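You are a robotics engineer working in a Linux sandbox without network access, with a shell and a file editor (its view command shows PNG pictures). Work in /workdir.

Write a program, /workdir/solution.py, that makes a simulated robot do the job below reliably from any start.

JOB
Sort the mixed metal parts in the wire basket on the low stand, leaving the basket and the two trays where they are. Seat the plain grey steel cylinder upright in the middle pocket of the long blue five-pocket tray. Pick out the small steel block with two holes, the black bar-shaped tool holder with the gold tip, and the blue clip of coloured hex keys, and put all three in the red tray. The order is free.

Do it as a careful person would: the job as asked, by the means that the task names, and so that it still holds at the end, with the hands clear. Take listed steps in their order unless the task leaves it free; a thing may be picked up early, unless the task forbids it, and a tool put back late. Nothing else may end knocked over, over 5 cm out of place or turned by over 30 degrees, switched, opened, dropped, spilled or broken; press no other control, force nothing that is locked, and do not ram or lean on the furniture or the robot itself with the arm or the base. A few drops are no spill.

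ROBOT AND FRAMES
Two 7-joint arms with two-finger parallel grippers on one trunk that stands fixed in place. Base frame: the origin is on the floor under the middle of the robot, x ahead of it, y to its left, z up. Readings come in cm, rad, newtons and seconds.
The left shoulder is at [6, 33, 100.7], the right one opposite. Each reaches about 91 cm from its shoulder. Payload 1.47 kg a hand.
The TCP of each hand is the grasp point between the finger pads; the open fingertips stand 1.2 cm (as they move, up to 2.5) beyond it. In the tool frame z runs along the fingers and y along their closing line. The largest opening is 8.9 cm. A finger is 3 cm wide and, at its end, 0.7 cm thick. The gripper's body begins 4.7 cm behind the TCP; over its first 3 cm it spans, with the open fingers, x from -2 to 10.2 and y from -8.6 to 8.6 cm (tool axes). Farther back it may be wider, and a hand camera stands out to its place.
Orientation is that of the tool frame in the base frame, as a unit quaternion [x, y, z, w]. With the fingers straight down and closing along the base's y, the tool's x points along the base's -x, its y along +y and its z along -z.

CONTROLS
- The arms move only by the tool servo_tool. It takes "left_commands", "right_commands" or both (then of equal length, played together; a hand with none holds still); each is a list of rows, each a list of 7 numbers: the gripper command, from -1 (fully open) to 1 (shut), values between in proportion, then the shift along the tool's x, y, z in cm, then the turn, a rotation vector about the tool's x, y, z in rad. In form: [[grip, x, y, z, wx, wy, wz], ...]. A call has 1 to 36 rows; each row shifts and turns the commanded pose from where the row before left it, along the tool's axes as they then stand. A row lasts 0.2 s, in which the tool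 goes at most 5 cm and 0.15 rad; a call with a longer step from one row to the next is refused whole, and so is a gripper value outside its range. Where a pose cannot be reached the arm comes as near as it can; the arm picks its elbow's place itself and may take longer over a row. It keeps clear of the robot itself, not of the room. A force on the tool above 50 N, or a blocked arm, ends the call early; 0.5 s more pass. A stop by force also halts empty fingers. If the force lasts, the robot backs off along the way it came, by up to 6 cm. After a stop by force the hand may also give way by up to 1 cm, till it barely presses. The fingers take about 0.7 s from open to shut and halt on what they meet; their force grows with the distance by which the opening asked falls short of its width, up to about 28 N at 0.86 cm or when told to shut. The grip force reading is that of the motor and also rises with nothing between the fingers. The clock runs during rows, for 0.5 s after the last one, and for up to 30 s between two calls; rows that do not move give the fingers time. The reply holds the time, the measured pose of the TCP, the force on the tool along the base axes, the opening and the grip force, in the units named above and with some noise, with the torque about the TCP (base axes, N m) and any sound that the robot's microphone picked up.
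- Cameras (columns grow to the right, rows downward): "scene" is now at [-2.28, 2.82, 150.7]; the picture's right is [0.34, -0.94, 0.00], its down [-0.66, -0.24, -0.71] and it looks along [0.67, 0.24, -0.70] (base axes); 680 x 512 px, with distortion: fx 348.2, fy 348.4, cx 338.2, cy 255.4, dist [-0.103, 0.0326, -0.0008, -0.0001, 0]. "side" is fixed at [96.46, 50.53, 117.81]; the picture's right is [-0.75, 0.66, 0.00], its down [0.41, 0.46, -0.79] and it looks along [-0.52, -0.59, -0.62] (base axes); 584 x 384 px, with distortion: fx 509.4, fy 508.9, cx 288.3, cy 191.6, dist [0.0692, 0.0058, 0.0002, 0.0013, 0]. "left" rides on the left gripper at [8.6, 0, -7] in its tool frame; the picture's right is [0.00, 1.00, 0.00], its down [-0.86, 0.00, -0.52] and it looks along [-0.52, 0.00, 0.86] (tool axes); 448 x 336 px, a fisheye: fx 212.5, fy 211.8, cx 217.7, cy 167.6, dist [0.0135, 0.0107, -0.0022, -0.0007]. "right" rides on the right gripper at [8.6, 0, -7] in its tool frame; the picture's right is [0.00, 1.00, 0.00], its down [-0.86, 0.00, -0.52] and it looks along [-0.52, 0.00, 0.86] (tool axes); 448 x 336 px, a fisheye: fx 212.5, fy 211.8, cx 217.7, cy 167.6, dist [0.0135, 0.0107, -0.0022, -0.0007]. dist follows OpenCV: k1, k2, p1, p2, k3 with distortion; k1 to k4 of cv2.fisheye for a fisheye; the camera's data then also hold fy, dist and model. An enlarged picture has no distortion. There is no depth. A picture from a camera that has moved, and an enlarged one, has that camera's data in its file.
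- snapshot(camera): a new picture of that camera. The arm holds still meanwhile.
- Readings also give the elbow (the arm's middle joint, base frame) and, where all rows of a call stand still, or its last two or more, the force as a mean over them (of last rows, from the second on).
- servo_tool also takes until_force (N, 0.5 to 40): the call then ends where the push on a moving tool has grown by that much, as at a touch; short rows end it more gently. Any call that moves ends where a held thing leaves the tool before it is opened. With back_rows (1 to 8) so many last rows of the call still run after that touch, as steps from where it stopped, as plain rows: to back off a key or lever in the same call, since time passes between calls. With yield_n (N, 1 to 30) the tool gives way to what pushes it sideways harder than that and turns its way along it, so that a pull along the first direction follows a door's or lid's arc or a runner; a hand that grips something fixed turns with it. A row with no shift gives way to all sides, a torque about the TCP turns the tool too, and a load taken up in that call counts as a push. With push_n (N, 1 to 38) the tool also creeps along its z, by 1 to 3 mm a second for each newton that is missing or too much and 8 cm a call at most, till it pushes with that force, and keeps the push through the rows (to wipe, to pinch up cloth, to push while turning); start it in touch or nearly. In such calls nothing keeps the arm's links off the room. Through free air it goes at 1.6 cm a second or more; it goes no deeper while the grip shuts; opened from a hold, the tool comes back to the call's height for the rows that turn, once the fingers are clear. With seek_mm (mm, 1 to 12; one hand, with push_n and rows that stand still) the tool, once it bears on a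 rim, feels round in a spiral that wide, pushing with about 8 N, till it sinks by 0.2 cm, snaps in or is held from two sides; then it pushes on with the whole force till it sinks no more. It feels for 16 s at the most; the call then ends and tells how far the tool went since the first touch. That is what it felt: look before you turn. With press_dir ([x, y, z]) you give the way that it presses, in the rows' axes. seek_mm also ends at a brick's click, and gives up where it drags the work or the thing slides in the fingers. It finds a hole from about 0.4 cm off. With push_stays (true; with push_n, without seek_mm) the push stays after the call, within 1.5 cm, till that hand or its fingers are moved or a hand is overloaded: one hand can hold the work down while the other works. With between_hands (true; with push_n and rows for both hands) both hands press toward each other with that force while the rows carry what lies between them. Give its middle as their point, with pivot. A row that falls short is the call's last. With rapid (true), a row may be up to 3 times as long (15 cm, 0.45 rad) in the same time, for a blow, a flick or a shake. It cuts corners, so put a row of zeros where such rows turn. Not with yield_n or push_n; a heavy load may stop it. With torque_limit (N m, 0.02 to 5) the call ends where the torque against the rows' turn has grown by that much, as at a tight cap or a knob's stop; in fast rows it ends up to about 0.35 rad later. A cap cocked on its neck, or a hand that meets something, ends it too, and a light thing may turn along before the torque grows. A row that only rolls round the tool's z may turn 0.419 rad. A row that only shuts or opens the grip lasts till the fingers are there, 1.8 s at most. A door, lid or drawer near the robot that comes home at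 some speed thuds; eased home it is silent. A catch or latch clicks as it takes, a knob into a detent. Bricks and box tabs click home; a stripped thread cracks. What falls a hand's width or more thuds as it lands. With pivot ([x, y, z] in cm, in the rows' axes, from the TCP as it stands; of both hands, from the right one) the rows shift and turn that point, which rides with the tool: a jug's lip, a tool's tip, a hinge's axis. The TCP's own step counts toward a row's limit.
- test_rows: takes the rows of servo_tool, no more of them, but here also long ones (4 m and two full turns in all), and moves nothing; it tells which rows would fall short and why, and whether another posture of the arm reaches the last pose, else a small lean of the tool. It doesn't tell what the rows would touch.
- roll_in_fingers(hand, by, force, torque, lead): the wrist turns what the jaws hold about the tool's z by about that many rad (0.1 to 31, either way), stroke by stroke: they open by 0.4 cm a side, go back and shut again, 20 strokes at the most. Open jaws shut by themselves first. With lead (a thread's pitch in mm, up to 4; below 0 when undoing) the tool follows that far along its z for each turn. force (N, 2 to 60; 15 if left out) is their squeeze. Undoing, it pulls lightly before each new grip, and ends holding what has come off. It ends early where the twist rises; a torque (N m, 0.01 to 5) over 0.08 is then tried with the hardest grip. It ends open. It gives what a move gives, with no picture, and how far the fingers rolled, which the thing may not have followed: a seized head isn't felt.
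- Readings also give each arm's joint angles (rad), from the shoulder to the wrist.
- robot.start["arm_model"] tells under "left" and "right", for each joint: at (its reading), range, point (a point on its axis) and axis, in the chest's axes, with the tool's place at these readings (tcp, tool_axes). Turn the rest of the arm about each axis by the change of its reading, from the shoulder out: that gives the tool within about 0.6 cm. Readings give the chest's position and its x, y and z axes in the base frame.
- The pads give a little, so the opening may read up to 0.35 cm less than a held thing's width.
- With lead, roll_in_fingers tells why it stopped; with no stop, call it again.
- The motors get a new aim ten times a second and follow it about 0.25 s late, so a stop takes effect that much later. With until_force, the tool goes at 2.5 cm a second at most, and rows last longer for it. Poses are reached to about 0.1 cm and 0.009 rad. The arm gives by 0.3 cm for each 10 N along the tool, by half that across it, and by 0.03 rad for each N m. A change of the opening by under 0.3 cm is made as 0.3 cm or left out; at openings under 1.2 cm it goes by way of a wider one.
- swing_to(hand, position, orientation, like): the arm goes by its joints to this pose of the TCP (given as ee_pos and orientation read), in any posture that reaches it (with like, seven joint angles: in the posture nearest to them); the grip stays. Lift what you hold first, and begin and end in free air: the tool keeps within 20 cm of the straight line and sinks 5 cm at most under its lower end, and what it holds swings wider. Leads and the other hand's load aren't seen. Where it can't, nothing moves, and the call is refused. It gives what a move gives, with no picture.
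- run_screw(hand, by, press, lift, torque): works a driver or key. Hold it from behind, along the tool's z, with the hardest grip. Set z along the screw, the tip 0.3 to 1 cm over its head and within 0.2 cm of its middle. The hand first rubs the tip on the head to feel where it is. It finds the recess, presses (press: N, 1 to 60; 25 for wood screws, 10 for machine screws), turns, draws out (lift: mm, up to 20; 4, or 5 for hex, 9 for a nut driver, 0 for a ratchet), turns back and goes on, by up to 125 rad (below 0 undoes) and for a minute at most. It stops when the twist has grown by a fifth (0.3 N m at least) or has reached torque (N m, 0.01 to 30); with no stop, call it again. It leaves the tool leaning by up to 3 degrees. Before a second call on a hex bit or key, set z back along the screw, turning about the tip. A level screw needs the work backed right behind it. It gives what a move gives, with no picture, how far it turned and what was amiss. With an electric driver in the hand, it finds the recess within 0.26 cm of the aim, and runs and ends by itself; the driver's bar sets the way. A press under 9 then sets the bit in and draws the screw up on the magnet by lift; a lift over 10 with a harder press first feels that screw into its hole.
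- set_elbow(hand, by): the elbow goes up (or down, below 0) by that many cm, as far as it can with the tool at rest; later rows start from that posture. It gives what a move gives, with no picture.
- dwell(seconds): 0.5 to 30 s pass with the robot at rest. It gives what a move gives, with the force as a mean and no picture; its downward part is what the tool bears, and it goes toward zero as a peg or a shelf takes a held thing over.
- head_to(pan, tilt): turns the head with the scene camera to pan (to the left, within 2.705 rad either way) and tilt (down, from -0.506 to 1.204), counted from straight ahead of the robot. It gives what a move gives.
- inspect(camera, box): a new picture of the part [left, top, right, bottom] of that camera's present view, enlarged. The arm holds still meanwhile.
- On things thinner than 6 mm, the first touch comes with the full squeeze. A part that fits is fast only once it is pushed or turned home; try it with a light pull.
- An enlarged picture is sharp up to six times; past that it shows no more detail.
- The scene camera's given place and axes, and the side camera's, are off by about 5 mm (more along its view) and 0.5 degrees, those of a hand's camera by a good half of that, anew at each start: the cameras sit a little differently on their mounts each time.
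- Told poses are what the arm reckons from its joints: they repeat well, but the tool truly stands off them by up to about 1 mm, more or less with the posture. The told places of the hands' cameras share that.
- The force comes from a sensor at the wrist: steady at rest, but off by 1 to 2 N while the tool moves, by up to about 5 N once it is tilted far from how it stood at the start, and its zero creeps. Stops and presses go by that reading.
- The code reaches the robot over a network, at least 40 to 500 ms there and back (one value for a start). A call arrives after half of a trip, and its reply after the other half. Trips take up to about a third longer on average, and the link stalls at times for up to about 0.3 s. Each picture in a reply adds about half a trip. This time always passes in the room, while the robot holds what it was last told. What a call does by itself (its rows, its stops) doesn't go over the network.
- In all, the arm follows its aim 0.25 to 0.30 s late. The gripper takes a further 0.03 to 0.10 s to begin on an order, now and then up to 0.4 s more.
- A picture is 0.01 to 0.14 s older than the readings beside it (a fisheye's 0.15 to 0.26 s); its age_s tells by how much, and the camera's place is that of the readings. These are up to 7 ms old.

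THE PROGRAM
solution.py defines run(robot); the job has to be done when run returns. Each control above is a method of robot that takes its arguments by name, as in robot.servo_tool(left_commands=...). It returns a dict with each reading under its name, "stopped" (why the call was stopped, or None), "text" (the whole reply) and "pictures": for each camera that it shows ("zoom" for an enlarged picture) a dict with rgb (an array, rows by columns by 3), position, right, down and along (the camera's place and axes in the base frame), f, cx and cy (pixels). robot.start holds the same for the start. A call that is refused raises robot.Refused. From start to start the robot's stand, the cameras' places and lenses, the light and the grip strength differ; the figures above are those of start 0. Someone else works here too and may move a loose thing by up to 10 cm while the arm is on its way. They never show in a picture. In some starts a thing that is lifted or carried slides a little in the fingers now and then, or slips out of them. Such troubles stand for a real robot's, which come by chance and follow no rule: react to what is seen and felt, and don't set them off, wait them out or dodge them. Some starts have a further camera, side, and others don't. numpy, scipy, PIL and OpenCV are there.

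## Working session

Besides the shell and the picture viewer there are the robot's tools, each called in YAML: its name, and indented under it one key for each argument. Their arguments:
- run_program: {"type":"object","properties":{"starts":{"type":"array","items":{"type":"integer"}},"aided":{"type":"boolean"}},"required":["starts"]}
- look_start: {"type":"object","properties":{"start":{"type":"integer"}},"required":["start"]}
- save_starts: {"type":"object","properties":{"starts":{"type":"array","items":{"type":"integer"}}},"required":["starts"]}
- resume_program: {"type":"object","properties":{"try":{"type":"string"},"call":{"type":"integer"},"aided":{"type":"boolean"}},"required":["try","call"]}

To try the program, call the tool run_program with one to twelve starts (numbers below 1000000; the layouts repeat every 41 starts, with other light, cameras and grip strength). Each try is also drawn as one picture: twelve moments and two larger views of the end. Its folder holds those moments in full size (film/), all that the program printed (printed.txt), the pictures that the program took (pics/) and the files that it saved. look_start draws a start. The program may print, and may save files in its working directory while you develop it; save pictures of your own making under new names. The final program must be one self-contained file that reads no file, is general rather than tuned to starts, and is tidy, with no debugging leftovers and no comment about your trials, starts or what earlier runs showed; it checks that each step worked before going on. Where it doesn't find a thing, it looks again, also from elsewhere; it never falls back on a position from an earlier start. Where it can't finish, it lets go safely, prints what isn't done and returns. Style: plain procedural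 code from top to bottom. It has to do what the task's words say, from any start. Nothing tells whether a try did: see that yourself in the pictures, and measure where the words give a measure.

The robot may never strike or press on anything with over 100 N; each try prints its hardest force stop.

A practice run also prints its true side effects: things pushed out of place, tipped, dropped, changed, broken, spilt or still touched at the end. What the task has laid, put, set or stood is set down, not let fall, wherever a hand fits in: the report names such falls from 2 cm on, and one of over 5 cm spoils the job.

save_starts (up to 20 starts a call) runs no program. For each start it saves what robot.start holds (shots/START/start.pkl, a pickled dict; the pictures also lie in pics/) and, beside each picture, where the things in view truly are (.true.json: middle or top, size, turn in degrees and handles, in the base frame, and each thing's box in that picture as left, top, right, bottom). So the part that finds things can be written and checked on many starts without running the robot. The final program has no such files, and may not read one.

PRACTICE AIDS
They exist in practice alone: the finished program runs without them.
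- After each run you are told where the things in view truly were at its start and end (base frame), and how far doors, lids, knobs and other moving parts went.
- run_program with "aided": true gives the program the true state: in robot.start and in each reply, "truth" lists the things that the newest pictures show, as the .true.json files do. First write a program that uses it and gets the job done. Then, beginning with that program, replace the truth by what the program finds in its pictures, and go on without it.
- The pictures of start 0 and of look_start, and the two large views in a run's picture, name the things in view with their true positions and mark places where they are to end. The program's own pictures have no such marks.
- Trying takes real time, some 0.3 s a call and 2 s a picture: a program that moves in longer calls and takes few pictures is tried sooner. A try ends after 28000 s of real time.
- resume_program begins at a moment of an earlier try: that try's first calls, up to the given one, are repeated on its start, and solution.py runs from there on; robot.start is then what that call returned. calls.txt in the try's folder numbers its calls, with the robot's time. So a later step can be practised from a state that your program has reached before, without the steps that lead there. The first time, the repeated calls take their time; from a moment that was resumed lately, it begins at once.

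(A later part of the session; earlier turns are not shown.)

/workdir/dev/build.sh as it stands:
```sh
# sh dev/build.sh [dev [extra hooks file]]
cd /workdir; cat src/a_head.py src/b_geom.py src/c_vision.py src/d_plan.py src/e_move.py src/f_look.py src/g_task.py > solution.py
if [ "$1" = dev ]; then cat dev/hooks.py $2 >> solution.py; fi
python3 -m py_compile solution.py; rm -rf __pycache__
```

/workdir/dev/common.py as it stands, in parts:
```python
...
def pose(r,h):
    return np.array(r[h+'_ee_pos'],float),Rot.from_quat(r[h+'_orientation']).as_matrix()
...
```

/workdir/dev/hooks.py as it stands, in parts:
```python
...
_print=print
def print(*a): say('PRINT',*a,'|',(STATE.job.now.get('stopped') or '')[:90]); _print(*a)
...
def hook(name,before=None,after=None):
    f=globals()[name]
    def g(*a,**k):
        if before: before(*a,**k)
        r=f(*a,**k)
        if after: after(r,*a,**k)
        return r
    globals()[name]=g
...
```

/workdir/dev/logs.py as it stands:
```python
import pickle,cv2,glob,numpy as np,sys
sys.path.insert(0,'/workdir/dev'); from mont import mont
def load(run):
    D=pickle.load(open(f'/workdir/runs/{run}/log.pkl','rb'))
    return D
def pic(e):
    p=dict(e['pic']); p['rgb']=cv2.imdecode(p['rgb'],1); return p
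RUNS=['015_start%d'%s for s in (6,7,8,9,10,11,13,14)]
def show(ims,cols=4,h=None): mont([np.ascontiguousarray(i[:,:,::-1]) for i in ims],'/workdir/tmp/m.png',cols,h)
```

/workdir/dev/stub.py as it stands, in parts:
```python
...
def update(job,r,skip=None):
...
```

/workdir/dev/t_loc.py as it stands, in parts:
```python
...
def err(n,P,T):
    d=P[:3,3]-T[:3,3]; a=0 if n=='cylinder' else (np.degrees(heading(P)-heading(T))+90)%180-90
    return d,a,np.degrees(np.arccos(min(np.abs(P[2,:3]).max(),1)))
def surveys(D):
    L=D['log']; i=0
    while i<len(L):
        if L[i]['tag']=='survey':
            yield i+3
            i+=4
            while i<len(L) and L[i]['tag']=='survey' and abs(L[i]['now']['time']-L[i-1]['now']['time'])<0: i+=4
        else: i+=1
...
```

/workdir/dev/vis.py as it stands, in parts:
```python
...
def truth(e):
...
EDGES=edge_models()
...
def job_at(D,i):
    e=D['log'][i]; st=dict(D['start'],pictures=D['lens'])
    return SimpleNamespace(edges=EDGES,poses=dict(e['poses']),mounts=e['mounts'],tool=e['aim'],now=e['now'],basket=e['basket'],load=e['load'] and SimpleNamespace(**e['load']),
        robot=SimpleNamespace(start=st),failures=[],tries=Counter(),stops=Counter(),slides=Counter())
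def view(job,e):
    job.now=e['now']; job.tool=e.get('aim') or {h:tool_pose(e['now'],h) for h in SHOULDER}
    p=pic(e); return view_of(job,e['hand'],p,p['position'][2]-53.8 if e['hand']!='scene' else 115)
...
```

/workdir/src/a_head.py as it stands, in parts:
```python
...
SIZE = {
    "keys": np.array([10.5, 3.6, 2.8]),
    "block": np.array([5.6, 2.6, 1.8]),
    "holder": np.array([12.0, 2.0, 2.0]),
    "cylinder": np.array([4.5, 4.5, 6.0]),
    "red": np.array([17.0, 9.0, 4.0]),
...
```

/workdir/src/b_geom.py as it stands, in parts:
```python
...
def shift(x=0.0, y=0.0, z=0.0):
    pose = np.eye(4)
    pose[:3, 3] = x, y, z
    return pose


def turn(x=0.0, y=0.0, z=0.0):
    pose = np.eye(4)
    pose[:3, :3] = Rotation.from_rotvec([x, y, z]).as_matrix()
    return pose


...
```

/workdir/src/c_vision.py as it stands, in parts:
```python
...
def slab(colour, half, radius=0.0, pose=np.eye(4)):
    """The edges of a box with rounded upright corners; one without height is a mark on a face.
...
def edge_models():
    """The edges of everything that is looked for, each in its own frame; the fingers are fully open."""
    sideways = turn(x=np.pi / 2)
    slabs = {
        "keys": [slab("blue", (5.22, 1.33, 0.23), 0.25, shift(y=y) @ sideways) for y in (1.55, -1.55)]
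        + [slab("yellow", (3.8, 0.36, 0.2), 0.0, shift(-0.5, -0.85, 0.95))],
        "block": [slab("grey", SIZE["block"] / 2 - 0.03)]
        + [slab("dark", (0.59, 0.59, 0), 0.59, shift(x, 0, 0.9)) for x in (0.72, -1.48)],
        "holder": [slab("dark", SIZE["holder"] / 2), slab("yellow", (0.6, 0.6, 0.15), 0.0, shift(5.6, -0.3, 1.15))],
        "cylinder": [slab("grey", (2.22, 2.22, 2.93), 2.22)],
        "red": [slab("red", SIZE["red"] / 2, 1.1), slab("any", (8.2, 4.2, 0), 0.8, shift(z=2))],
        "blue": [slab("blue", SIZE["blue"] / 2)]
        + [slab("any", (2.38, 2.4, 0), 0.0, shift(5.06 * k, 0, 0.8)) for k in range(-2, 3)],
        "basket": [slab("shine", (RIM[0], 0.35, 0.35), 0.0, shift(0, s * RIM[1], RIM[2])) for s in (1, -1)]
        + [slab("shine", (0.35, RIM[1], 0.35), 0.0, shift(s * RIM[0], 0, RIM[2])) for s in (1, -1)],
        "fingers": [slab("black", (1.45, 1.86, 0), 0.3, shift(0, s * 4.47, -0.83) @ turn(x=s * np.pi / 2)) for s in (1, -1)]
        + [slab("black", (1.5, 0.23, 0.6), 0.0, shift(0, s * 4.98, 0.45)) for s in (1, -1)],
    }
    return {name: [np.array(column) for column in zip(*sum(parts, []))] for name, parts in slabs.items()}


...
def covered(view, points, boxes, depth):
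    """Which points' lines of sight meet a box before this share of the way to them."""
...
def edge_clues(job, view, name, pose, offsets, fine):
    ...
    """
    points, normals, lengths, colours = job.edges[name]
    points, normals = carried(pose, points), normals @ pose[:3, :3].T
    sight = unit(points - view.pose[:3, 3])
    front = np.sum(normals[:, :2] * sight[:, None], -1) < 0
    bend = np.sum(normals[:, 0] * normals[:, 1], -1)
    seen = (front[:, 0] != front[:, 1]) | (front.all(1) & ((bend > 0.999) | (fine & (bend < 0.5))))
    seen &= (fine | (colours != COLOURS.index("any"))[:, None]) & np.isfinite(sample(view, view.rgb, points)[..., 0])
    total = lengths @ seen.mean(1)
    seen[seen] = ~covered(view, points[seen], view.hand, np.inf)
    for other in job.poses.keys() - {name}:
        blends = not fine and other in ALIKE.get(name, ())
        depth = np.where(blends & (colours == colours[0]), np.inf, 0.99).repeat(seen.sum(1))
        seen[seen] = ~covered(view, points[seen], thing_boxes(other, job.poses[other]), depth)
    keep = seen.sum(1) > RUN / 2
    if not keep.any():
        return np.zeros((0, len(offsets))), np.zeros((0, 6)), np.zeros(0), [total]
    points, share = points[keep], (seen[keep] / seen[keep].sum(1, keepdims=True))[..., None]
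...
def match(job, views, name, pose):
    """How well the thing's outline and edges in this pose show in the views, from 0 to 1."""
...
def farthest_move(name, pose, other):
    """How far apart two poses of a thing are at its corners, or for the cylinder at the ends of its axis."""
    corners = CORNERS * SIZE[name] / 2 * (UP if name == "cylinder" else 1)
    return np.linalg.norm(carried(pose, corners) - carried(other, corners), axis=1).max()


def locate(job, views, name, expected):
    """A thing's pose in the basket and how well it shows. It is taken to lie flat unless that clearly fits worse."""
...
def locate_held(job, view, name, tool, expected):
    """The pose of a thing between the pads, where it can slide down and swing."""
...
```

```bash
cd /workdir && export OMP_NUM_THREADS=1 && ls runs | tail -30; cat dev/n.sh; cat tmp/v.py; sh dev/n.sh 026_start42 0 400 | cut -c1-220 | head -70
```

```text
021_start25
021_start26
021_start27
021_start28
022_start29
022_start30
022_start31
022_start32
022_start33
022_start34
022_start35
022_start36
022_start37
022_start38
022_start39
022_start40
023_start41
023_start42
023_start43
023_start44
023_start47
023_start51
024_start47
025_start43
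026_start41
026_start42
026_start43
026_start44
026_start47
026_start51
# sh dev/n.sh RUN FROM TO : notes between two times, short
awk -v a=${2:-0} -v b=${3:-99999} '$1>=a && $1<=b' /workdir/runs/$1/notes.txt | grep -vE "remeasure.*(red|blue) True|mount|basket \[|floor 5" | sed -E -e 's/cyl\(u1[67][^)]*\) //' -e 's/hol\(u1[56][^)]*\) //' -e 's/blo\(u(6.9|7.0|7.1) v-(8|7.9)[^)]*\)//' -e 's/ \| stopped.*//' -e 's/\| [a-z]{3} [0-9.]+ e[0-9.]+ ?//g' -e 's/(blu|red)\(([^ ]+ [^ ]+) z[^ ]+ ([^ ]+) t-?0\)/\1(\2 \3)/g' -e 's/ +/ /g' | grep -vE "views 4 *$" | cut -c1-200
exec(open('/workdir/dev/vis.py').read())
ims=[]
for a in sys.argv[2:]:
    run,idx=a.split(':'); D=load(run)
    for i in map(int,idx.split(',')):
        job=job_at(D,i); e=D['log'][i]; v=view(job,e); n=sys.argv[1]
        nx=D['log'][i+1]['poses'] if e['tag']!='survey' else D['log'][i+1]['poses']
        P=e['poses'].get(n); v.rgb=pic(e)['rgb']/255
        im=draw(job,v,{n:P},2,40); ims.append(cv2.resize(im,(int(im.shape[1]*440/im.shape[0]),440)))
show(ims,min(len(ims),4))
 53.7 survey #12 views 4 | blo 0.57 **[0.02 0.06 0.5 ] a-0 t7/0
 53.7 blu(u-0.9 v0.1 az45) red(u-10.8 v0.4 az45) key(u7.0 v5.9 z1.4 az135 t0) 
 71.8 survey #16 views 4 | blo 0.57 **[0.01 0.08 0.46] a0 t7/0
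 71.8 blu(u-0.9 v0.4 az45) red(u-10.8 v0.5 az45) key(u7.0 v6.0 z1.4 az135 t0) 
 71.8 PLAN keys left relay cost 0.45 pick (u7.3 v6.0 z3.6 az-45 t15) place (u8.6 v5.8 z3.6 az15 t15) drop 0.0 3s
 102.0 remeasure #17 keys True 0.67 **[ 1.01 -1.2 -0.07] a-1 t0/0
 109.1 load #18 keys shift 0.03 swing 0 e0.09
 115.6 load #19 keys shift 0.06 swing 0 e0.06
 115.6 aim cost 0.10 of inf (u8.7 v5.7 z3.6 az15 t15) drop 0.0
 124.3 lower 0.02
 144.6 survey #23 views 4 | blo 0.57 **[0.04 0.05 0.53] a-0 t6/0
 144.6 blu(u-0.9 v0.4 az45) red(u-10.8 v0.5 az45) key(u8.5 v6.2 z1.4 az-165 t0) 
 144.6 PLAN keys right final cost -0.09 pick (u10.8 v2.2 z3.7 az15 t35) place (u-10.6 v-1.6 z4.1 az45 t35) drop 0.0 3s
 167.6 remeasure #24 keys True 0.67 **[-1.12 -0.31 -0.07] a0 t0/0
 174.9 load #25 keys shift 0.12 swing 0 e0.07
 178.4 SABOTAGE keys (u3.5 v5.4 z8.6 az-157 t-0)
 180.0 PRINT Trouble: let go on purpose | 
 249.0 survey #37 views 12 | key 0.37 **[ 0.05 0.08 -0.07] a-1 t0/90 
 249.0 blu(u-0.9 v0.4 az45) red(u-10.8 v0.5 az45) key(u7.1 v5.4 z1.8 az-145 t-0) 
 249.0 PLAN keys right final cost -0.31 pick (u7.9 v0.9 z3.8 az35 t35) place (u-10.2 v-1.6 z4.2 az49 t35) drop 0.0 3s
 290.1 remeasure #38 keys False 0.27 **[ 1.04 0.98 -0.07] a3 t0/90
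 290.1 PRINT Trouble: the hex key clip is not where it was | 
 360.5 survey #50 views 12 | key 0.37 **[ 0.06 0.09 -0.07] a-1 t0/90 
 360.5 blu(u-0.9 v0.4 az45) red(u-10.8 v0.5 az45) key(u7.1 v5.5 z1.8 az-145 t-0) 
 360.5 PLAN keys right final cost 0.17 pick (u7.7 v2.0 z4.8 az35 t35) place (u-9.9 v-0.4 z5.2 az45 t35) drop 0.0 4s
```

```bash
cd /workdir && export OMP_NUM_THREADS=1 && python3 tmp/v.py keys 026_start42:38,47,48,49 && sh dev/n.sh 026_start42 400 9000 | grep -E "key" | grep -E "survey|remeasure|load" | cut -c1-150 | head -50
```

```text
 403.2 remeasure #51 keys True 0.26 **[-0.82 -0.62 -0.07] a-1 t0/90
 410.4 load #52 keys shift 1.94 swing 8 **[-0.28 -0.19 0.99] a-1 t8/90
 487.8 survey #64 views 12 | key 0.36 **[ 0.07 0.08 -0.07] a-0 t0/90 
 523.6 remeasure #65 keys False 0.27 **[ 1.18 1.01 -0.07] a2 t0/90
 589.1 survey #77 views 12 | key 0.36 **[ 0.06 0.06 -0.07] a-1 t0/90 
 626.0 remeasure #78 keys True 0.27 **[-0.58 -0.63 -0.07] a-0 t0/90
 633.4 load #79 keys shift 1.80 swing 5 **[-0.39 -0.27 1.2 ] a0 t5/90
 706.1 survey #91 views 12 | key 0.37 **[ 0.02 0.06 -0.07] a-0 t0/90 
 823.0 survey #106 views 12 | key 0.36 **[ 0.03 0.07 -0.07] a0 t0/90 
 937.2 survey #120 views 12 | key 0.37 **[-0.01 0.12 -0.07] a-0 t0/90 | blo 0.49 **[ 0. 0.07 -0.07] a-0 t0/180
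1065.7 survey #136 views 12 | key 0.37 **[ 0.01 0.12 -0.07] a-0 t0/90 | blo 0.69 **[ 0.07 -0.01 -0.07] a-0 t0/180
1144.7 survey #148 views 12 | key 0.37 **[ 0. 0.13 -0.07] a-0 t0/90 | blo 0.68 **[ 0.08 0. -0.07] a-0 t0/180
1222.8 survey #160 views 12 | key 0.37 **[-0.01 0.13 -0.07] a-0 t0/90 | blo 0.68 **[ 0.07 -0. -0.07] a-0 t0/180
1299.4 survey #172 views 12 | key 0.37 **[-0.01 0.12 -0.07] a-0 t0/90 | blo 0.68 **[ 0.07 0. -0.07] a-0 t0/180
1421.1 survey #186 views 12 | key 0.35 **[ 0.03 0.11 -0.07] a-1 t0/90 | hol 0.71 **[-0.06 0.01 0.08] a-73 t0/90 | blo 0.68 **[ 0.09 0.07 -0.07] a-0 t0
1553.9 survey #204 views 12 | key 0.37 **[ 0. 0.14 -0.07] a-1 t0/90 | hol 0.62 **[0.05 0.02 0.08] a-73 t0/90 | blo 0.68 **[ 0.09 0.01 -0.07] a0 t0/180
1671.6 survey #218 views 12 | cyl 0.60 **[-0.04 0.1 0.12] a0 t24/70 | key 0.37 **[ 0.02 0.15 -0.07] a0 t0/90 | hol 0.62 **[0.13 0.04 0.08] a-29 t0/90 
1806.6 survey #233 views 12 | cyl 0.58 **[-0.03 0.11 -0.07] a0 t0/180 | key 0.38 **[ 0. 0.12 -0.07] a-1 t0/90 | hol 0.62 **[0.04 0.04 0.08] a-31 t0/90
1875.0 survey #239 views 4 | cyl 0.57 **[-0.04 0.17 -0.07] a0 t0/180 | key 0.47 **[ 0. -0.09 0.34] a-0 t2/90 | hol 0.65 **[0.08 0.01 0.08] a-33 t0/90 
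1980.7 survey #255 views 12 | cyl 0.69 **[ 0. 0.05 -0.07] a0 t0/180 | key 0.38 **[ 0.03 0.1 -0.07] a-1 t0/90 | hol 0.62 **[ 0.1 -0.02 0.08] a-17 t0/90
2023.0 remeasure #256 keys True 0.26 **[-0.87 -0.69 -0.07] a1 t0/90
2030.0 load #257 keys shift 2.27 swing 10 **[-0.3 -0.22 1.17] a0 t10/90
2059.9 survey #261 views 4 | cyl 0.67 **[ 0.01 0.14 -0.07] a0 t0/180 | key 0.46 **[-0.01 -0.09 0.27] a0 t2/90 | hol 0.64 **[ 0.1 -0.03 0.08] a-17 t0/9
2083.5 remeasure #262 keys True 0.31 **[-0.68 -0.57 0.33] a1 t2/90
2090.7 load #263 keys shift 1.62 swing 8 **[-0.32 -0.24 1.11] a-1 t9/91
2169.0 survey #275 views 12 | cyl 0.68 **[ 0.01 0.13 -0.07] a0 t0/180 | key 0.38 **[-0.02 0.12 -0.07] a-0 t0/90 | hol 0.63 **[ 0.1 -0.04 0.08] a-17 t0
2211.0 remeasure #276 keys True 0.27 **[ 0.61 0.69 -0.07] a2 t0/90
2218.0 load #277 keys shift 2.43 swing 10 **[-0.3 -0.18 1.22] a0 t10/90
2247.4 survey #281 views 4 | cyl 0.66 **[ 0.02 0.1 -0.07] a0 t0/180 | key 0.47 **[ 0. -0.04 0.28] a0 t2/90 | hol 0.64 **[ 0.11 -0.07 0.08] a-17 t0/90 
2271.0 remeasure #282 keys True 0.32 **[-0.72 -0.58 0.31] a2 t2/90
2278.0 load #283 keys shift 1.69 swing 6 **[-0.45 -0.29 1.18] a-1 t8/91
2307.4 survey #287 views 4 | cyl 0.68 **[ 0. 0.12 -0.07] a0 t0/180 | key 0.47 **[ 0.06 -0.07 0.26] a-0 t2/90 | hol 0.64 **[ 0.12 -0.04 0.08] a-17 t0/9
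2330.7 remeasure #288 keys True 0.32 **[-0.62 -0.68 0.29] a1 t2/90
2377.5 survey #296 views 8 | cyl 0.70 **[-0.02 0.09 -0.07] a0 t0/180 | key 0.45 **[ 0.07 -0.12 0.29] a-0 t4/90 | hol 0.64 **[ 0.1 -0.07 0.08] a-17 t0/
2413.1 remeasure #297 keys True 0.31 **[-0.67 -0.69 0.31] a-0 t4/90
2420.1 load #298 keys shift 1.65 swing 3 **[-0.55 -0.34 1.44] a-1 t5/93
2497.0 survey #310 views 12 | cyl 0.68 **[-0. 0.09 -0.07] a0 t0/180 | key 0.37 **[-0.01 0.06 -0.07] a-0 t0/90 | hol 0.62 **[ 0.09 -0.08 0.08] a-17 t0/
```

View /workdir/tmp/m.png

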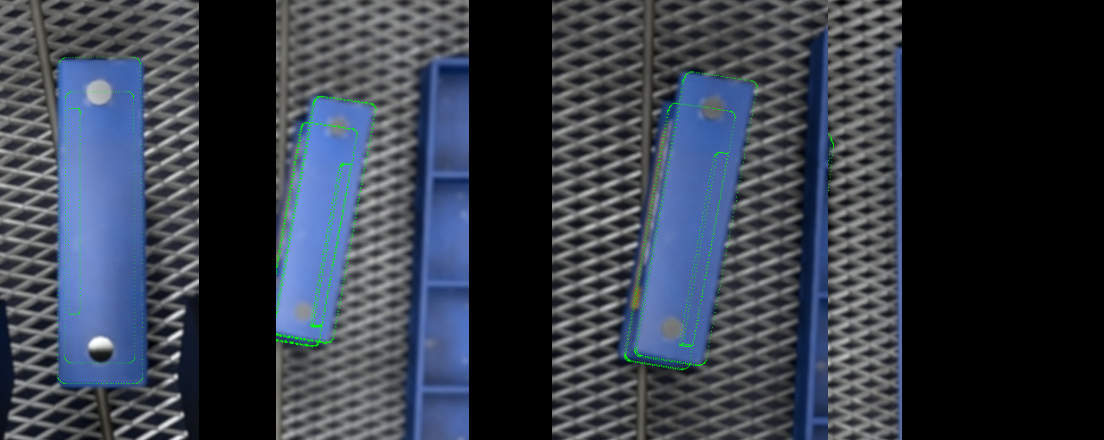

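```bash
cd /workdir && export OMP_NUM_THREADS=1 && cat > tmp/s1.py <<'E'
exec(open('/workdir/dev/vis.py').read())
D=load('026_start42')
for i in (51,52,78,79,256,257):
    e=D['log'][i]; T=e['truth']; T=T['things'] if isinstance(T,dict) else T
    t=[t for t in T if t['name']=='hex key set'][0]
    print(i,{k:t[k] for k in t if k not in('box',)}, e['now']['right_width'], e['now']['right_ee_pos'], e['now']['right_force'])
    if e['load']: print('   expected',(e['aim']['right']@e['load']['held'])[:3,3])
E
python3 tmp/s1.py; python3 tmp/v.py keys 026_start42:52,79,257
```

```text
51 {'name': 'hex key set', 'centre': [72.9, 4.9, 55.6], 'size': [10.5, 3.6, 2.8], 'yaw': -144.0, 'tilt': 90, 'foot_top_z': [53.8, 57.4]} 4.35 [70.18, 3.04, 62.86] [-1.4, -0.5, -0.7]
52 {'name': 'hex key set', 'centre': [72.9, 4.9, 58.6], 'size': [10.5, 3.6, 2.8], 'yaw': -144.0, 'tilt': 90, 'foot_top_z': [56.8, 60.4]} 2.79 [70.04, 2.87, 61.53] [-1.3, -0.6, -2.7]
   expected [72.89  4.9  58.52]
78 {'name': 'hex key set', 'centre': [72.8, 4.9, 55.6], 'size': [10.5, 3.6, 2.8], 'yaw': -144.0, 'tilt': 90, 'foot_top_z': [53.8, 57.4]} 4.35 [69.78, 2.76, 62.93] [-1.3, -0.6, -0.8]
79 {'name': 'hex key set', 'centre': [72.9, 4.8, 58.6], 'size': [10.5, 3.6, 2.8], 'yaw': -144.0, 'tilt': 90, 'foot_top_z': [56.7, 60.4]} 2.79 [69.75, 2.51, 61.5] [-1.2, -0.4, -2.9]
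   expected [72.9   4.82 58.6 ]
256 {'name': 'hex key set', 'centre': [72.5, 5.3, 55.6], 'size': [10.5, 3.6, 2.8], 'yaw': -144.0, 'tilt': 90, 'foot_top_z': [53.8, 57.4]} 4.41 [70.06, 3.67, 62.42] [-1.1, 0.0, 0.1]
257 {'name': 'hex key set', 'centre': [72.5, 5.3, 58.6], 'size': [10.5, 3.6, 2.8], 'yaw': -144.0, 'tilt': 90, 'foot_top_z': [56.8, 60.4]} 2.79 [70.02, 3.48, 60.94] [-1.2, -0.3, -1.8]
   expected [72.42  5.25 58.5 ]
```

View /workdir/tmp/m.png

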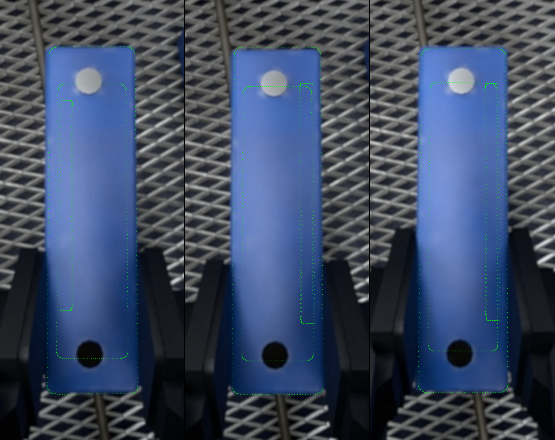

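```bash
cd /workdir && export OMP_NUM_THREADS=1 && cp -r src tmp/src_v026 && python3 - <<'E'
import re
p='src/c_vision.py'; s=open(p).read()
old='''    total = lengths @ seen.mean(1)
'''
new='''    if name == "keys" and abs(pose[2, 1]) > 0.7:
        # When the clip lies on its side, its upper plate hides most of the rest.
        seen[seen] = ~covered(view, points[seen], [(pose, SIZE[name] / 2 - [0.15, 0.3, 0.15])], 1.0)
    total = lengths @ seen.mean(1)
'''
assert old in s; open(p,'w').write(s.replace(old,new))
E
cat > tmp/s2.py <<'E'
exec(open('/workdir/dev/vis.py').read())
def models(hx,hz,hy=0.23,y0=1.55):
    E=dict(EDGES); sideways = turn(x=np.pi / 2)
    parts=[slab("blue", (hx, hz, hy), 0.25, shift(y=y) @ sideways) for y in (y0, -y0)]+ [slab("yellow", (3.8, 0.36, 0.2), 0.0, shift(-0.5, -0.85, 0.95))]
    E['keys']=[np.array(c) for c in zip(*sum(parts,[]))]; return E
cases=[]
for run in ('026_start42','026_start43','022_start29','022_start30','022_start31','022_start32','022_start33','022_start36'):
    D=load(run); n=0
    for i,e in enumerate(D['log']):
        if e['tag']=='load keys' and e['load'] and (i==0 or D['log'][i-1]['tag']=='confirm keys'):
            T,tl=truth(e)
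            if 'keys' in T and n<6: cases.append((run,i,D,T['keys'],tl['keys'])); n+=1
V=[]
for run,i,D,T,tl in cases:
    job=job_at(D,i); V.append((job,view(job,D['log'][i])))
for dims in ((5.22,1.33),(5.25,1.37),(5.25,1.4),(5.27,1.42)):
    E=models(*dims); print(dims)
    for (run,i,D,T,tl),(job,v) in zip(cases,V):
        job.edges=E; tool=job.tool[job.load.hand]; exp=tool@job.load.held
        P=locate_held(job,v,'keys',tool,exp)
        print('  ',run,i,tl,'exp-true',(exp-T)[:3,3],'est-true',(P-T)[:3,3],'moved %.2f'%farthest_move('keys',exp,P),'score %.2f'%match(job,[v],'keys',P))
E
time python3 tmp/s2.py
```

```text
(5.22, 1.33)
   026_start42 18 0 exp-true [-0.11  0.01 -0.04] est-true [-0.12 -0.05 -0.04] moved 0.06 score 0.67
   026_start42 25 0 exp-true [-0.1   0.04 -0.06] est-true [ 0.02  0.07 -0.06] moved 0.12 score 0.73
   026_start42 52 90 exp-true [-0.01  0.   -0.08] est-true [-0.01  0.03 -0.08] moved 0.03 score 0.67
   026_start42 79 90 exp-true [ 0.    0.02 -0.  ] est-true [-0.05  0.01 -0.  ] moved 0.05 score 0.71
   026_start42 257 90 exp-true [-0.08 -0.05 -0.1 ] est-true [-0.06 -0.02 -0.1 ] moved 0.05 score 0.65
   026_start42 263 91 exp-true [-0.08 -0.08  0.27] est-true [-0.13 -0.09  0.27] moved 0.05 score 0.67
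   026_start43 18 0 exp-true [-0.14  0.19 -0.01] est-true [-0.13  0.13 -0.01] moved 0.06 score 0.70
   026_start43 25 0 exp-true [-0.04 -0.02  0.01] est-true [0.04 0.01 0.01] moved 0.09 score 0.75
   026_start43 52 90 exp-true [-0.03 -0.05 -0.02] est-true [-0.   -0.06 -0.02] moved 0.03 score 0.70
   026_start43 66 90 exp-true [0.06 0.04 0.03] est-true [0.03 0.1  0.03] moved 0.06 score 0.58
   026_start43 73 93 exp-true [-0.31 -0.43  0.44] est-true [-0.18 -0.28  0.44] moved 0.20 score 0.75
   026_start43 328 90 exp-true [-0.03  0.05 -0.02] est-true [ 0.02  0.09 -0.02] moved 0.07 score 0.61
   022_start29 18 0 exp-true [-0.15  0.24 -0.06] est-true [-0.11  0.12 -0.06] moved 0.13 score 0.68
   022_start29 25 0 exp-true [ 0.03  0.03 -0.13] est-true [-0.    0.08 -0.13] moved 0.06 score 0.74
   022_start30 18 0 exp-true [-0.14  0.08 -0.13] est-true [-0.12  0.04 -0.13] moved 0.05 score 0.66
   022_start30 25 0 exp-true [-0.01 -0.19 -0.13] est-true [-0.07 -0.2  -0.13] moved 0.06 score 0.71
   022_start31 18 0 exp-true [-0.12  0.09 -0.23] est-true [ 0.01 -0.01 -0.23] moved 0.16 score 0.68
   022_start31 29 0 exp-true [-0.12 -0.12 -0.19] est-true [ 0.11 -0.08 -0.19] moved 0.23 score 0.71
   022_start32 18 0 exp-true [-0.15  0.01 -0.07] est-true [-0.14 -0.05 -0.07] moved 0.06 score 0.72
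   022_start32 25 0 exp-true [-0.07 -0.08 -0.04] est-true [ 0.06  0.06 -0.04] moved 0.19 score 0.73
   022_start33 18 0 exp-true [-0.06  0.08  0.03] est-true [-0.08  0.02  0.03] moved 0.06 score 0.71
   022_start33 25 0 exp-true [-0.14 -0.13 -0.01] est-true [-0.03 -0.14 -0.01] moved 0.10 score 0.73
   022_start36 18 0 exp-true [-0.19  0.05 -0.06] est-true [-0.23 -0.01 -0.06] moved 0.07 score 0.69
   022_start36 25 0 exp-true [ 0.07 -0.03 -0.04] est-true [-0.02  0.   -0.04] moved 0.09 score 0.75
(5.25, 1.37)
   026_start42 18 0 exp-true [-0.11  0.01 -0.04] est-true [-0.13 -0.03 -0.04] moved 0.05 score 0.67
   026_start42 25 0 exp-true [-0.1   0.04 -0.06] est-true [-0.    0.06 -0.06] moved 0.10 score 0.73
   026_start42 52 90 exp-true [-0.01  0.   -0.08] est-true [-0.    0.05 -0.08] moved 0.05 score 0.73
   026_start42 79 90 exp-true [ 0.    0.02 -0.  ] est-true [-0.02  0.05 -0.  ] moved 0.04 score 0.74
   026_start42 257 90 exp-true [-0.08 -0.05 -0.1 ] est-true [-0.05 -0.02 -0.1 ] moved 0.05 score 0.70
   026_start42 263 91 exp-true [-0.08 -0.08  0.27] est-true [-0.16 -0.08  0.27] moved 0.08 score 0.70
   026_start43 18 0 exp-true [-0.14  0.19 -0.01] est-true [-0.16  0.15 -0.01] moved 0.04 score 0.71
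   026_start43 25 0 exp-true [-0.04 -0.02  0.01] est-true [ 0.02 -0.02  0.01] moved 0.06 score 0.75
   026_start43 52 90 exp-true [-0.03 -0.05 -0.02] est-true [ 0.01 -0.04 -0.02] moved 0.05 score 0.77
   026_start43 66 90 exp-true [0.06 0.04 0.03] est-true [0.07 0.11 0.03] moved 0.06 score 0.58
   026_start43 73 93 exp-true [-0.31 -0.43  0.44] est-true [-0.2  -0.31  0.44] moved 0.16 score 0.74
   026_start43 328 90 exp-true [-0.03  0.05 -0.02] est-true [ 0.04  0.12 -0.02] moved 0.10 score 0.64
   022_start29 18 0 exp-true [-0.15  0.24 -0.06] est-true [-0.13  0.14 -0.06] moved 0.10 score 0.69
   022_start29 25 0 exp-true [ 0.03  0.03 -0.13] est-true [ 0.    0.08 -0.13] moved 0.06 score 0.74
   022_start30 18 0 exp-true [-0.14  0.08 -0.13] est-true [-0.14  0.06 -0.13] moved 0.02 score 0.66
   022_start30 25 0 exp-true [-0.01 -0.19 -0.13] est-true [-0.05 -0.18 -0.13] moved 0.04 score 0.72
   022_start31 18 0 exp-true [-0.12  0.09 -0.23] est-true [-0.08  0.07 -0.23] moved 0.04 score 0.68
   022_start31 29 0 exp-true [-0.12 -0.12 -0.19] est-true [ 0.03 -0.11 -0.19] moved 0.15 score 0.71
   022_start32 18 0 exp-true [-0.15  0.01 -0.07] est-true [-0.15 -0.03 -0.07] moved 0.04 score 0.72
   022_start32 25 0 exp-true [-0.07 -0.08 -0.04] est-true [ 0.04  0.05 -0.04] moved 0.17 score 0.73
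   022_start33 18 0 exp-true [-0.06  0.08  0.03] est-true [-0.06  0.02  0.03] moved 0.06 score 0.72
   022_start33 25 0 exp-true [-0.14 -0.13 -0.01] est-true [-0.01 -0.12 -0.01] moved 0.12 score 0.73
   022_start36 18 0 exp-true [-0.19  0.05 -0.06] est-true [-0.25  0.01 -0.06] moved 0.07 score 0.69
   022_start36 25 0 exp-true [ 0.07 -0.03 -0.04] est-true [-0.03 -0.   -0.04] moved 0.10 score 0.75
(5.25, 1.4)
   026_start42 18 0 exp-true [-0.11  0.01 -0.04] est-true [-0.13 -0.04 -0.04] moved 0.05 score 0.67
   026_start42 25 0 exp-true [-0.1   0.04 -0.06] est-true [-0.02  0.06 -0.06] moved 0.08 score 0.74
   026_start42 52 90 exp-true [-0.01  0.   -0.08] est-true [-0.02  0.07 -0.08] moved 0.07 score 0.75
   026_start42 79 90 exp-true [ 0.    0.02 -0.  ] est-true [-0.03  0.04 -0.  ] moved 0.04 score 0.76
   026_start42 257 90 exp-true [-0.08 -0.05 -0.1 ] est-true [-0.06 -0.01 -0.1 ] moved 0.05 score 0.72
   026_start42 263 91 exp-true [-0.08 -0.08  0.27] est-true [-0.16 -0.08  0.27] moved 0.08 score 0.71
   026_start43 18 0 exp-true [-0.14  0.19 -0.01] est-true [-0.15  0.15 -0.01] moved 0.04 score 0.71
   026_start43 25 0 exp-true [-0.04 -0.02  0.01] est-true [ 0.01 -0.03  0.01] moved 0.05 score 0.75
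   026_start43 52 90 exp-true [-0.03 -0.05 -0.02] est-true [ 0.02 -0.04 -0.02] moved 0.05 score 0.80
   026_start43 66 90 exp-true [0.06 0.04 0.03] est-true [0.04 0.14 0.03] moved 0.10 score 0.58
   026_start43 73 93 exp-true [-0.31 -0.43  0.44] est-true [-0.21 -0.3   0.44] moved 0.16 score 0.73
   026_start43 328 90 exp-true [-0.03  0.05 -0.02] est-true [ 0.05  0.12 -0.02] moved 0.11 score 0.65
   022_start29 18 0 exp-true [-0.15  0.24 -0.06] est-true [-0.13  0.13 -0.06] moved 0.11 score 0.69
   022_start29 25 0 exp-true [ 0.03  0.03 -0.13] est-true [-0.01  0.07 -0.13] moved 0.06 score 0.75
   022_start30 18 0 exp-true [-0.14  0.08 -0.13] est-true [-0.11  0.02 -0.13] moved 0.07 score 0.67
   022_start30 25 0 exp-true [-0.01 -0.19 -0.13] est-true [-0.05 -0.17 -0.13] moved 0.04 score 0.71
   022_start31 18 0 exp-true [-0.12  0.09 -0.23] est-true [-0.08  0.07 -0.23] moved 0.05 score 0.68
   022_start31 29 0 exp-true [-0.12 -0.12 -0.19] est-true [ 0.03 -0.11 -0.19] moved 0.16 score 0.71
   022_start32 18 0 exp-true [-0.15  0.01 -0.07] est-true [-0.14 -0.04 -0.07] moved 0.06 score 0.72
   022_start32 25 0 exp-true [-0.07 -0.08 -0.04] est-true [ 0.04  0.04 -0.04] moved 0.17 score 0.73
   022_start33 18 0 exp-true [-0.06  0.08  0.03] est-true [-0.06  0.02  0.03] moved 0.06 score 0.72
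   022_start33 25 0 exp-true [-0.14 -0.13 -0.01] est-true [-0.01 -0.12 -0.01] moved 0.12 score 0.73
   022_start36 18 0 exp-true [-0.19  0.05 -0.06] est-true [-0.25 -0.01 -0.06] moved 0.08 score 0.69
   022_start36 25 0 exp-true [ 0.07 -0.03 -0.04] est-true [-0.03  0.   -0.04] moved 0.10 score 0.76
(5.27, 1.42)
   026_start42 18 0 exp-true [-0.11  0.01 -0.04] est-true [-0.14 -0.02 -0.04] moved 0.04 score 0.67
   026_start42 25 0 exp-true [-0.1   0.04 -0.06] est-true [-0.01  0.05 -0.06] moved 0.09 score 0.74
   026_start42 52 90 exp-true [-0.01  0.   -0.08] est-true [-0.01  0.06 -0.08] moved 0.06 score 0.73
   026_start42 79 90 exp-true [ 0.    0.02 -0.  ] est-true [-0.    0.07 -0.  ] moved 0.05 score 0.74
   026_start42 257 90 exp-true [-0.08 -0.05 -0.1 ] est-true [-0.05 -0.01 -0.1 ] moved 0.06 score 0.73
   026_start42 263 91 exp-true [-0.08 -0.08  0.27] est-true [-0.18 -0.08  0.27] moved 0.10 score 0.72
   026_start43 18 0 exp-true [-0.14  0.19 -0.01] est-true [-0.16  0.17 -0.01] moved 0.03 score 0.70
   026_start43 25 0 exp-true [-0.04 -0.02  0.01] est-true [ 0.02 -0.02  0.01] moved 0.06 score 0.74
   026_start43 52 90 exp-true [-0.03 -0.05 -0.02] est-true [ 0.01 -0.04 -0.02] moved 0.05 score 0.79
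   026_start43 66 90 exp-true [0.06 0.04 0.03] est-true [0.07 0.14 0.03] moved 0.10 score 0.59
   026_start43 73 93 exp-true [-0.31 -0.43  0.44] est-true [-0.31 -0.35  0.44] moved 0.08 score 0.73
   026_start43 328 90 exp-true [-0.03  0.05 -0.02] est-true [ 0.07  0.15 -0.02] moved 0.14 score 0.65
   022_start29 18 0 exp-true [-0.15  0.24 -0.06] est-true [-0.13  0.14 -0.06] moved 0.10 score 0.69
   022_start29 25 0 exp-true [ 0.03  0.03 -0.13] est-true [-0.01  0.07 -0.13] moved 0.06 score 0.75
   022_start30 18 0 exp-true [-0.14  0.08 -0.13] est-true [-0.14  0.07 -0.13] moved 0.01 score 0.67
   022_start30 25 0 exp-true [-0.01 -0.19 -0.13] est-true [-0.04 -0.17 -0.13] moved 0.03 score 0.71
   022_start31 18 0 exp-true [-0.12  0.09 -0.23] est-true [-0.07  0.06 -0.23] moved 0.05 score 0.68
   022_start31 29 0 exp-true [-0.12 -0.12 -0.19] est-true [ 0.05 -0.1  -0.19] moved 0.17 score 0.72
   022_start32 18 0 exp-true [-0.15  0.01 -0.07] est-true [-0.16 -0.02 -0.07] moved 0.03 score 0.71
   022_start32 25 0 exp-true [-0.07 -0.08 -0.04] est-true [ 0.05  0.04 -0.04] moved 0.17 score 0.72
   022_start33 18 0 exp-true [-0.06  0.08  0.03] est-true [-0.07  0.03  0.03] moved 0.06 score 0.71
   022_start33 25 0 exp-true [-0.14 -0.13 -0.01] est-true [-0.01 -0.12 -0.01] moved 0.13 score 0.72
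   022_start36 18 0 exp-true [-0.19  0.05 -0.06] est-true [-0.24  0.01 -0.06] moved 0.06 score 0.69
   022_start36 25 0 exp-true [ 0.07 -0.03 -0.04] est-true [-0.01  0.03 -0.04] moved 0.09 score 0.75
real	1m28.523s
user	1m26.288s
sys	0m0.872s
```

```bash
cd /workdir && export OMP_NUM_THREADS=1 && sed -i 's/slab("blue", (5.22, 1.33, 0.23), 0.25/slab("blue", (5.25, 1.4, 0.23), 0.25/' src/c_vision.py && cat > tmp/s3.py <<'E'
exec(open('/workdir/dev/t_loc.py').read().split("if __name__")[0])
import itertools
for a in sys.argv[1:]:
    run,_,mx=a.partition(':'); D=load(run)
    for k in itertools.islice(surveys(D),0,int(mx or 99)):
        if k>=len(D['log']) or any(e['tag']!='survey' for e in D['log'][k-3:k+1]): continue
        job=job_at(D,k); E=D['log'][k-3:k+1]; V=[view(job,e) for e in E]; T={};tl={}
        for e in E: x,y=truth(e); T.update(x); tl.update(y)
        if 'keys' not in T: continue
        before=job.poses.get('keys'); job.poses={n:T[n] for n in ('blue','red','cylinder') if n in T}
        P,sc=locate(job,V,'keys',before)
        d,an,t=err('keys',P,T['keys']); side=abs(P[2,1])>.7
        bad=np.hypot(*d[:2])>.5 or abs(d[2])>.25 or abs(an)>3 or side!=(60<tl['keys']<120)
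        print(run,k,'%.2f'%sc,'side' if side else 'up',tl['keys'],(f'** {d} a{an:.0f} t{t:.0f}' if bad else 'e%.2f'%np.hypot(*d[:2])),flush=True)
E
(python3 tmp/s3.py 026_start42:22 022_start29 022_start30 022_start31 022_start35 022_start37 > tmp/o1.txt 2>&1 &) ; time python3 tmp/s3.py 026_start43:22 022_start32 022_start33 022_start34 022_start36 022_start38 > tmp/o2.txt 2>&1; sleep 20; cat tmp/o1.txt tmp/o2.txt | awk '{printf "%s %s %s %s %s %s %s %s %s %s %s| ", substr($1,10),$2,$3,$4,$5,$6,$7,$8,$9,$10,$11; if (NR%5==0) print ""}' | sed 's/  */ /g'
```

```text
42 12 0.66 up 0 e0.09 | 42 16 0.65 up 0 e0.09 | 42 23 0.69 up 0 e0.08 | 42 29 0.63 side 90 e0.11 | 42 33 0.60 side 90 e0.08 | 
42 37 0.63 side 90 e0.09 | 42 42 0.62 side 90 e0.11 | 42 46 0.61 side 90 e0.07 | 42 50 0.65 side 90 e0.11 | 42 56 0.60 side 90 e0.10 | 
42 60 0.59 side 90 e0.11 | 42 64 0.65 side 90 e0.09 | 42 69 0.62 side 90 e0.10 | 42 73 0.61 side 90 e0.06 | 42 77 0.66 side 90 e0.06 | 
42 83 0.63 side 90 e0.07 | 42 87 0.60 side 90 e0.04 | 42 91 0.65 side 90 e0.05 | 42 98 0.63 side 90 e0.09 | 42 102 0.58 side 90 e0.05 | 
42 106 0.63 side 90 e0.07 | 42 112 0.64 side 90 e0.13 | 29 12 0.65 up 0 e0.06 | 29 16 0.66 up 0 e0.06 | 29 23 0.71 up 0 e0.06 | 
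29 31 0.78 up 0 e0.22 | 29 36 0.76 up 0 e0.24 | 29 41 0.76 up 0 e0.24 | 29 46 0.76 up 0 e0.18 | 29 53 0.76 up 0 e0.23 | 
29 58 0.75 up 0 e0.23 | 29 68 0.76 up 0 e0.21 | 29 73 0.76 up 0 e0.25 | 29 80 0.76 up 0 e0.23 | 29 88 0.70 up 0 e0.22 | 
29 96 0.72 up 0 e0.19 | 30 12 0.66 up 0 e0.07 | 30 16 0.68 up 0 e0.07 | 30 23 0.68 up 0 e0.10 | 30 31 0.69 up 0 e0.09 | 
30 36 0.64 up 0 e0.06 | 30 44 0.64 up 0 e0.08 | 30 49 0.67 up 0 e0.06 | 30 57 0.65 up 0 e0.05 | 30 65 0.62 up 0 e0.11 | 
31 12 0.65 up 0 e0.08 | 31 16 0.66 up 0 e0.12 | 31 23 0.70 up 0 e0.13 | 31 27 0.61 up 0 e0.21 | 31 35 0.75 up 0 e0.16 | 
31 40 0.66 up 0 e0.19 | 31 47 0.67 up 0 e0.17 | 31 55 0.67 up 0 e0.17 | 31 60 0.68 up 0 e0.15 | 31 68 0.62 up 0 e0.11 | 
31 76 0.63 up 0 e0.16 | 35 12 0.65 up 0 e0.05 | 35 16 0.65 up 0 e0.02 | 35 23 0.67 up 0 e0.21 | 35 31 0.75 up 0 e0.18 | 
35 36 0.68 up 0 e0.19 | 35 43 0.67 up 0 e0.19 | 35 51 0.68 up 0 e0.20 | 35 56 0.68 up 0 e0.23 | 35 64 0.67 up 0 e0.22 | 
35 72 0.67 up 0 e0.16 | 37 12 0.70 up 0 e0.19 | 37 16 0.69 up 0 e0.19 | 37 23 0.77 up 0 e0.10 | 37 31 0.76 up 0 e0.07 | 
37 36 0.73 up 0 e0.16 | 37 43 0.72 up 0 e0.22 | 37 51 0.73 up 0 e0.17 | 37 56 0.71 up 0 e0.14 | 37 64 0.71 up 0 e0.13 | 
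37 72 0.70 up 0 e0.15 | 43 12 0.66 up 0 e0.17 | 43 16 0.68 up 0 e0.17 | 43 23 0.75 up 0 e0.13 | 43 29 0.69 side 90 e0.02 | 
43 33 0.64 side 90 e0.09 | 43 37 0.67 side 90 e0.02 | 43 42 0.71 side 90 e0.02 | 43 46 0.67 side 90 e0.08 | 43 50 0.66 side 90 e0.04 | 
43 56 0.70 side 90 e0.11 | 43 60 0.66 side 90 e0.11 | 43 64 0.70 side 90 e0.04 | 43 71 0.68 side 90 e0.12 | 43 77 0.67 side 90 e0.14 | 
43 81 0.68 side 90 e0.10 | 43 85 0.66 side 90 e0.08 | 43 90 0.70 side 90 e0.13 | 43 97 0.69 side 90 e0.16 | 43 101 0.66 side 90 e0.15 | 
43 105 0.61 side 90 e0.11 | 43 109 0.68 side 90 e0.07 | 43 116 0.71 side 90 e0.05 | 32 12 0.72 up 0 e0.03 | 32 16 0.71 up 0 e0.04 | 
32 23 0.76 up 0 e0.09 | 32 31 0.77 up 0 e0.07 | 32 36 0.74 up 0 e0.02 | 32 41 0.73 up 0 e0.06 | 32 48 0.67 up 0 e0.07 | 
32 54 0.68 up 0 e0.07 | 32 62 0.67 up 0 e0.07 | 32 67 0.68 up 0 e0.00 | 32 74 0.67 up 0 e0.02 | 32 80 0.69 up 0 e0.02 | 
32 87 0.68 up 0 e0.01 | 32 93 0.68 up 0 e0.03 | 32 101 0.68 up 0 e0.11 | 32 107 0.70 up 0 e0.07 | 32 115 0.67 up 0 e0.07 | 
33 12 0.71 up 0 e0.16 | 33 16 0.72 up 0 e0.16 | 33 23 0.79 up 0 e0.12 | 33 31 0.76 up 0 e0.12 | 33 36 0.70 up 0 e0.14 | 
33 44 0.70 up 0 e0.14 | 33 49 0.71 up 0 e0.10 | 33 57 0.70 up 0 e0.10 | 33 65 0.69 up 0 e0.13 | 34 12 0.69 up 0 e0.27 | 
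34 16 0.68 up 0 e0.23 | 34 23 0.70 up 0 e0.10 | 34 31 0.78 up 0 e0.16 | 34 36 0.72 up 0 e0.21 | 34 43 0.71 up 0 e0.12 | 
34 49 0.71 up 0 e0.12 | 34 57 0.71 up 0 e0.14 | 34 62 0.72 up 0 e0.13 | 34 69 0.72 up 0 e0.14 | 34 77 0.69 up 0 e0.14 | 
34 85 0.69 up 0 e0.15 | 36 12 0.69 up 0 e0.09 | 36 16 0.68 up 0 e0.06 | 36 23 0.73 up 0 e0.12 | 36 31 0.77 up 0 e0.20 | 
36 36 0.73 up 0 e0.13 | 36 41 0.67 up 0 e0.14 | 36 48 0.67 up 0 e0.15 | 36 56 0.67 up 0 e0.18 | 36 61 0.67 up 0 e0.14 | 
36 68 0.68 up 0 e0.13 | 36 76 0.64 up 0 e0.11 | 36 84 0.65 up 0 e0.17 | 38 12 0.71 up 0 e0.17 | 38 16 0.71 up 0 e0.15 | 
38 23 0.73 up 0 e0.19 | 38 29 0.72 up 0 e0.08 | 38 37 0.77 up 0 e0.10 | 38 42 0.70 up 0 e0.18 | 38 49 0.70 up 0 e0.21 | 
38 57 0.69 up 0 e0.12 | 38 62 0.70 up 0 e0.15 | 38 68 0.72 up 0 e0.20 | 38 73 0.70 up 0 e0.21 | 38 80 0.69 up 0 e0.17 | 
38 88 0.69 up 0 e0.11 | 38 96 0.70 up 0 e0.18 | 
real	4m3.387s
user	4m0.750s
sys	0m0.390s
```

```bash
cd /workdir && cat dev/sab2.py
```

```text
# ---------------------------------------------------------------- DEV: let each part go once over the trays, to practise recovery
SAB=SimpleNamespace(done=set(),rng=None)
def sabotage(job,plan):
    name,hand=job.load.name,job.load.hand
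    if SAB.rng is None: SAB.rng=np.random.default_rng(int(job.robot.start['pictures']['scene']['rgb'].sum()))
    if name in SAB.done: return
    SAB.done.add(name)
    way=route(job,hand,raised(plan.tool,2.4 if name=='cylinder' else HOVER+.4))
    a=between(way[0],way[1],.3,.05); poses=a+between(way[1],way[2],.3,.05)
    target=1.77+SIZE[name][1]/2+SAB.rng.uniform(-0.5,0.5)
    k=np.argmin([abs(-(np.linalg.inv(job.basket)@P@job.load.held)[0,3]-target) for P in poses])
    move(job,hand,[way[0]]+([way[1]] if k>=len(a) else [])+[poses[k]])
    say('SABOTAGE',name,uvz(job,job.poses[name]))
    width=job.load.width; job.load=None; set_opening(job,hand,width+1.2)
    raise Slip('let go on purpose')
hook('put_in_tray',sabotage); hook('put_in_pocket',sabotage)
```

```bash
cd /workdir && cat >> dev/hooks.py <<'E'
class Enough(Exception): pass
CAP=2000
def capped(job):
    if job.now['time']>CAP: raise Enough()
hook('next_step',capped)
_run2=run
def run(robot):
    try: _run2(robot)
    except Enough: _print('capped')
E
sed -e "s/if name in SAB.done: return/if name in SAB.done or name!='keys': return/" dev/sab2.py > dev/sab3.py; echo 'CAP=1200' >> dev/sab3.py; sh dev/build.sh dev dev/sab3.py; tail -5 solution.py
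```

```text
    say('SABOTAGE',name,uvz(job,job.poses[name]))
    width=job.load.width; job.load=None; set_opening(job,hand,width+1.2)
    raise Slip('let go on purpose')
hook('put_in_tray',sabotage); hook('put_in_pocket',sabotage)
CAP=1200
```

run_program:
  starts: [42,43]
  aided: true

```text
start 42: the program ran to its end; ended at 961 s after 390 calls; force stops 0; side effects: none; picture: runs/027_start42/film.png
truly, at the start (base frame, cm): steel blank middle [67.7, 13.7, 56.8], turned 135.0 degrees; blue tray third pocket top [75.0, -4.3, 54.2], turned -135.0 degrees; spare chuck jaw middle [63.4, -4.7, 54.7], turned 135.0 degrees; reject tray middle [82.0, -11.3, 55.8], turned -135.0 degrees; turning tool holder middle [62.1, 6.7, 55.0], turned 135.0 degrees; hex key set middle [73.3, 5.2, 55.2], turned 135.0 degrees; bright parts basket middle [74.0, -4.0, 64.1], turned 135.0 degrees; pocket tray middle [75.0, -4.3, 54.6], turned -135.0 degrees; stand mat middle [71.8, 2.9, 52.7], its own corners [[109.8, -1.8, 53.1], [69.7, 37.7, 48.4], [36.8, 4.4, 47.6], [76.1, -34.9, 53.1]], 96% lying open
truly, at the end (base frame, cm): steel blank middle [74.5, -3.6, 57.2], turned 135.0 degrees; blue tray third pocket top [74.4, -3.5, 54.2], turned -140.0 degrees; spare chuck jaw middle [81.1, -16.5, 57.5], turned -48.0 degrees; reject tray middle [82.9, -11.7, 55.8], turned -129.0 degrees; turning tool holder middle [82.5, -13.6, 55.3], turned 137.0 degrees; hex key set middle [82.7, -8.2, 55.6], turned -128.0 degrees
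Trouble: let go on purpose
Trouble: the fingers did not close on the steel block as they should
Trouble: the steel block has slipped from the fingers
Trouble: the steel block has slipped from the fingers
All four parts are in their places.

start 43: the program ran to its end; ended at 825 s after 332 calls; force stops 0; side effects: none; picture: runs/027_start43/film.png
truly, at the start (base frame, cm): steel blank middle [67.7, 20.7, 56.8], turned 135.0 degrees; blue tray third pocket top [75.0, 2.7, 54.2], turned -135.0 degrees; spare chuck jaw middle [63.4, 2.3, 54.7], turned 135.0 degrees; reject tray middle [82.0, -4.2, 55.8], turned -135.0 degrees; turning tool holder middle [62.1, 13.7, 55.0], turned 135.0 degrees; hex key set middle [73.3, 12.3, 55.2], turned 135.0 degrees; stand mat middle [71.8, 9.9, 52.7], its own corners [[109.8, 5.3, 53.1], [69.7, 44.7, 48.4], [36.8, 11.5, 47.6], [76.1, -27.8, 53.1]], 96% lying open; bright parts basket middle [74.0, 3.1, 64.1], turned 135.0 degrees; pocket tray middle [75.0, 2.7, 54.6], turned -135.0 degrees
truly, at the end (base frame, cm): steel blank middle [75.2, 2.5, 57.2], turned 102.0 degrees; blue tray third pocket top [75.2, 2.5, 54.2], turned -134.0 degrees; spare chuck jaw middle [80.9, -9.7, 55.1], turned 136.0 degrees; reject tray middle [82.1, -4.3, 55.8], turned -134.0 degrees; turning tool holder middle [81.3, -5.9, 55.4], turned 132.0 degrees; hex key set middle [82.3, -0.7, 55.6], turned -134.0 degrees
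Trouble: let go on purpose
All four parts are in their places.
```

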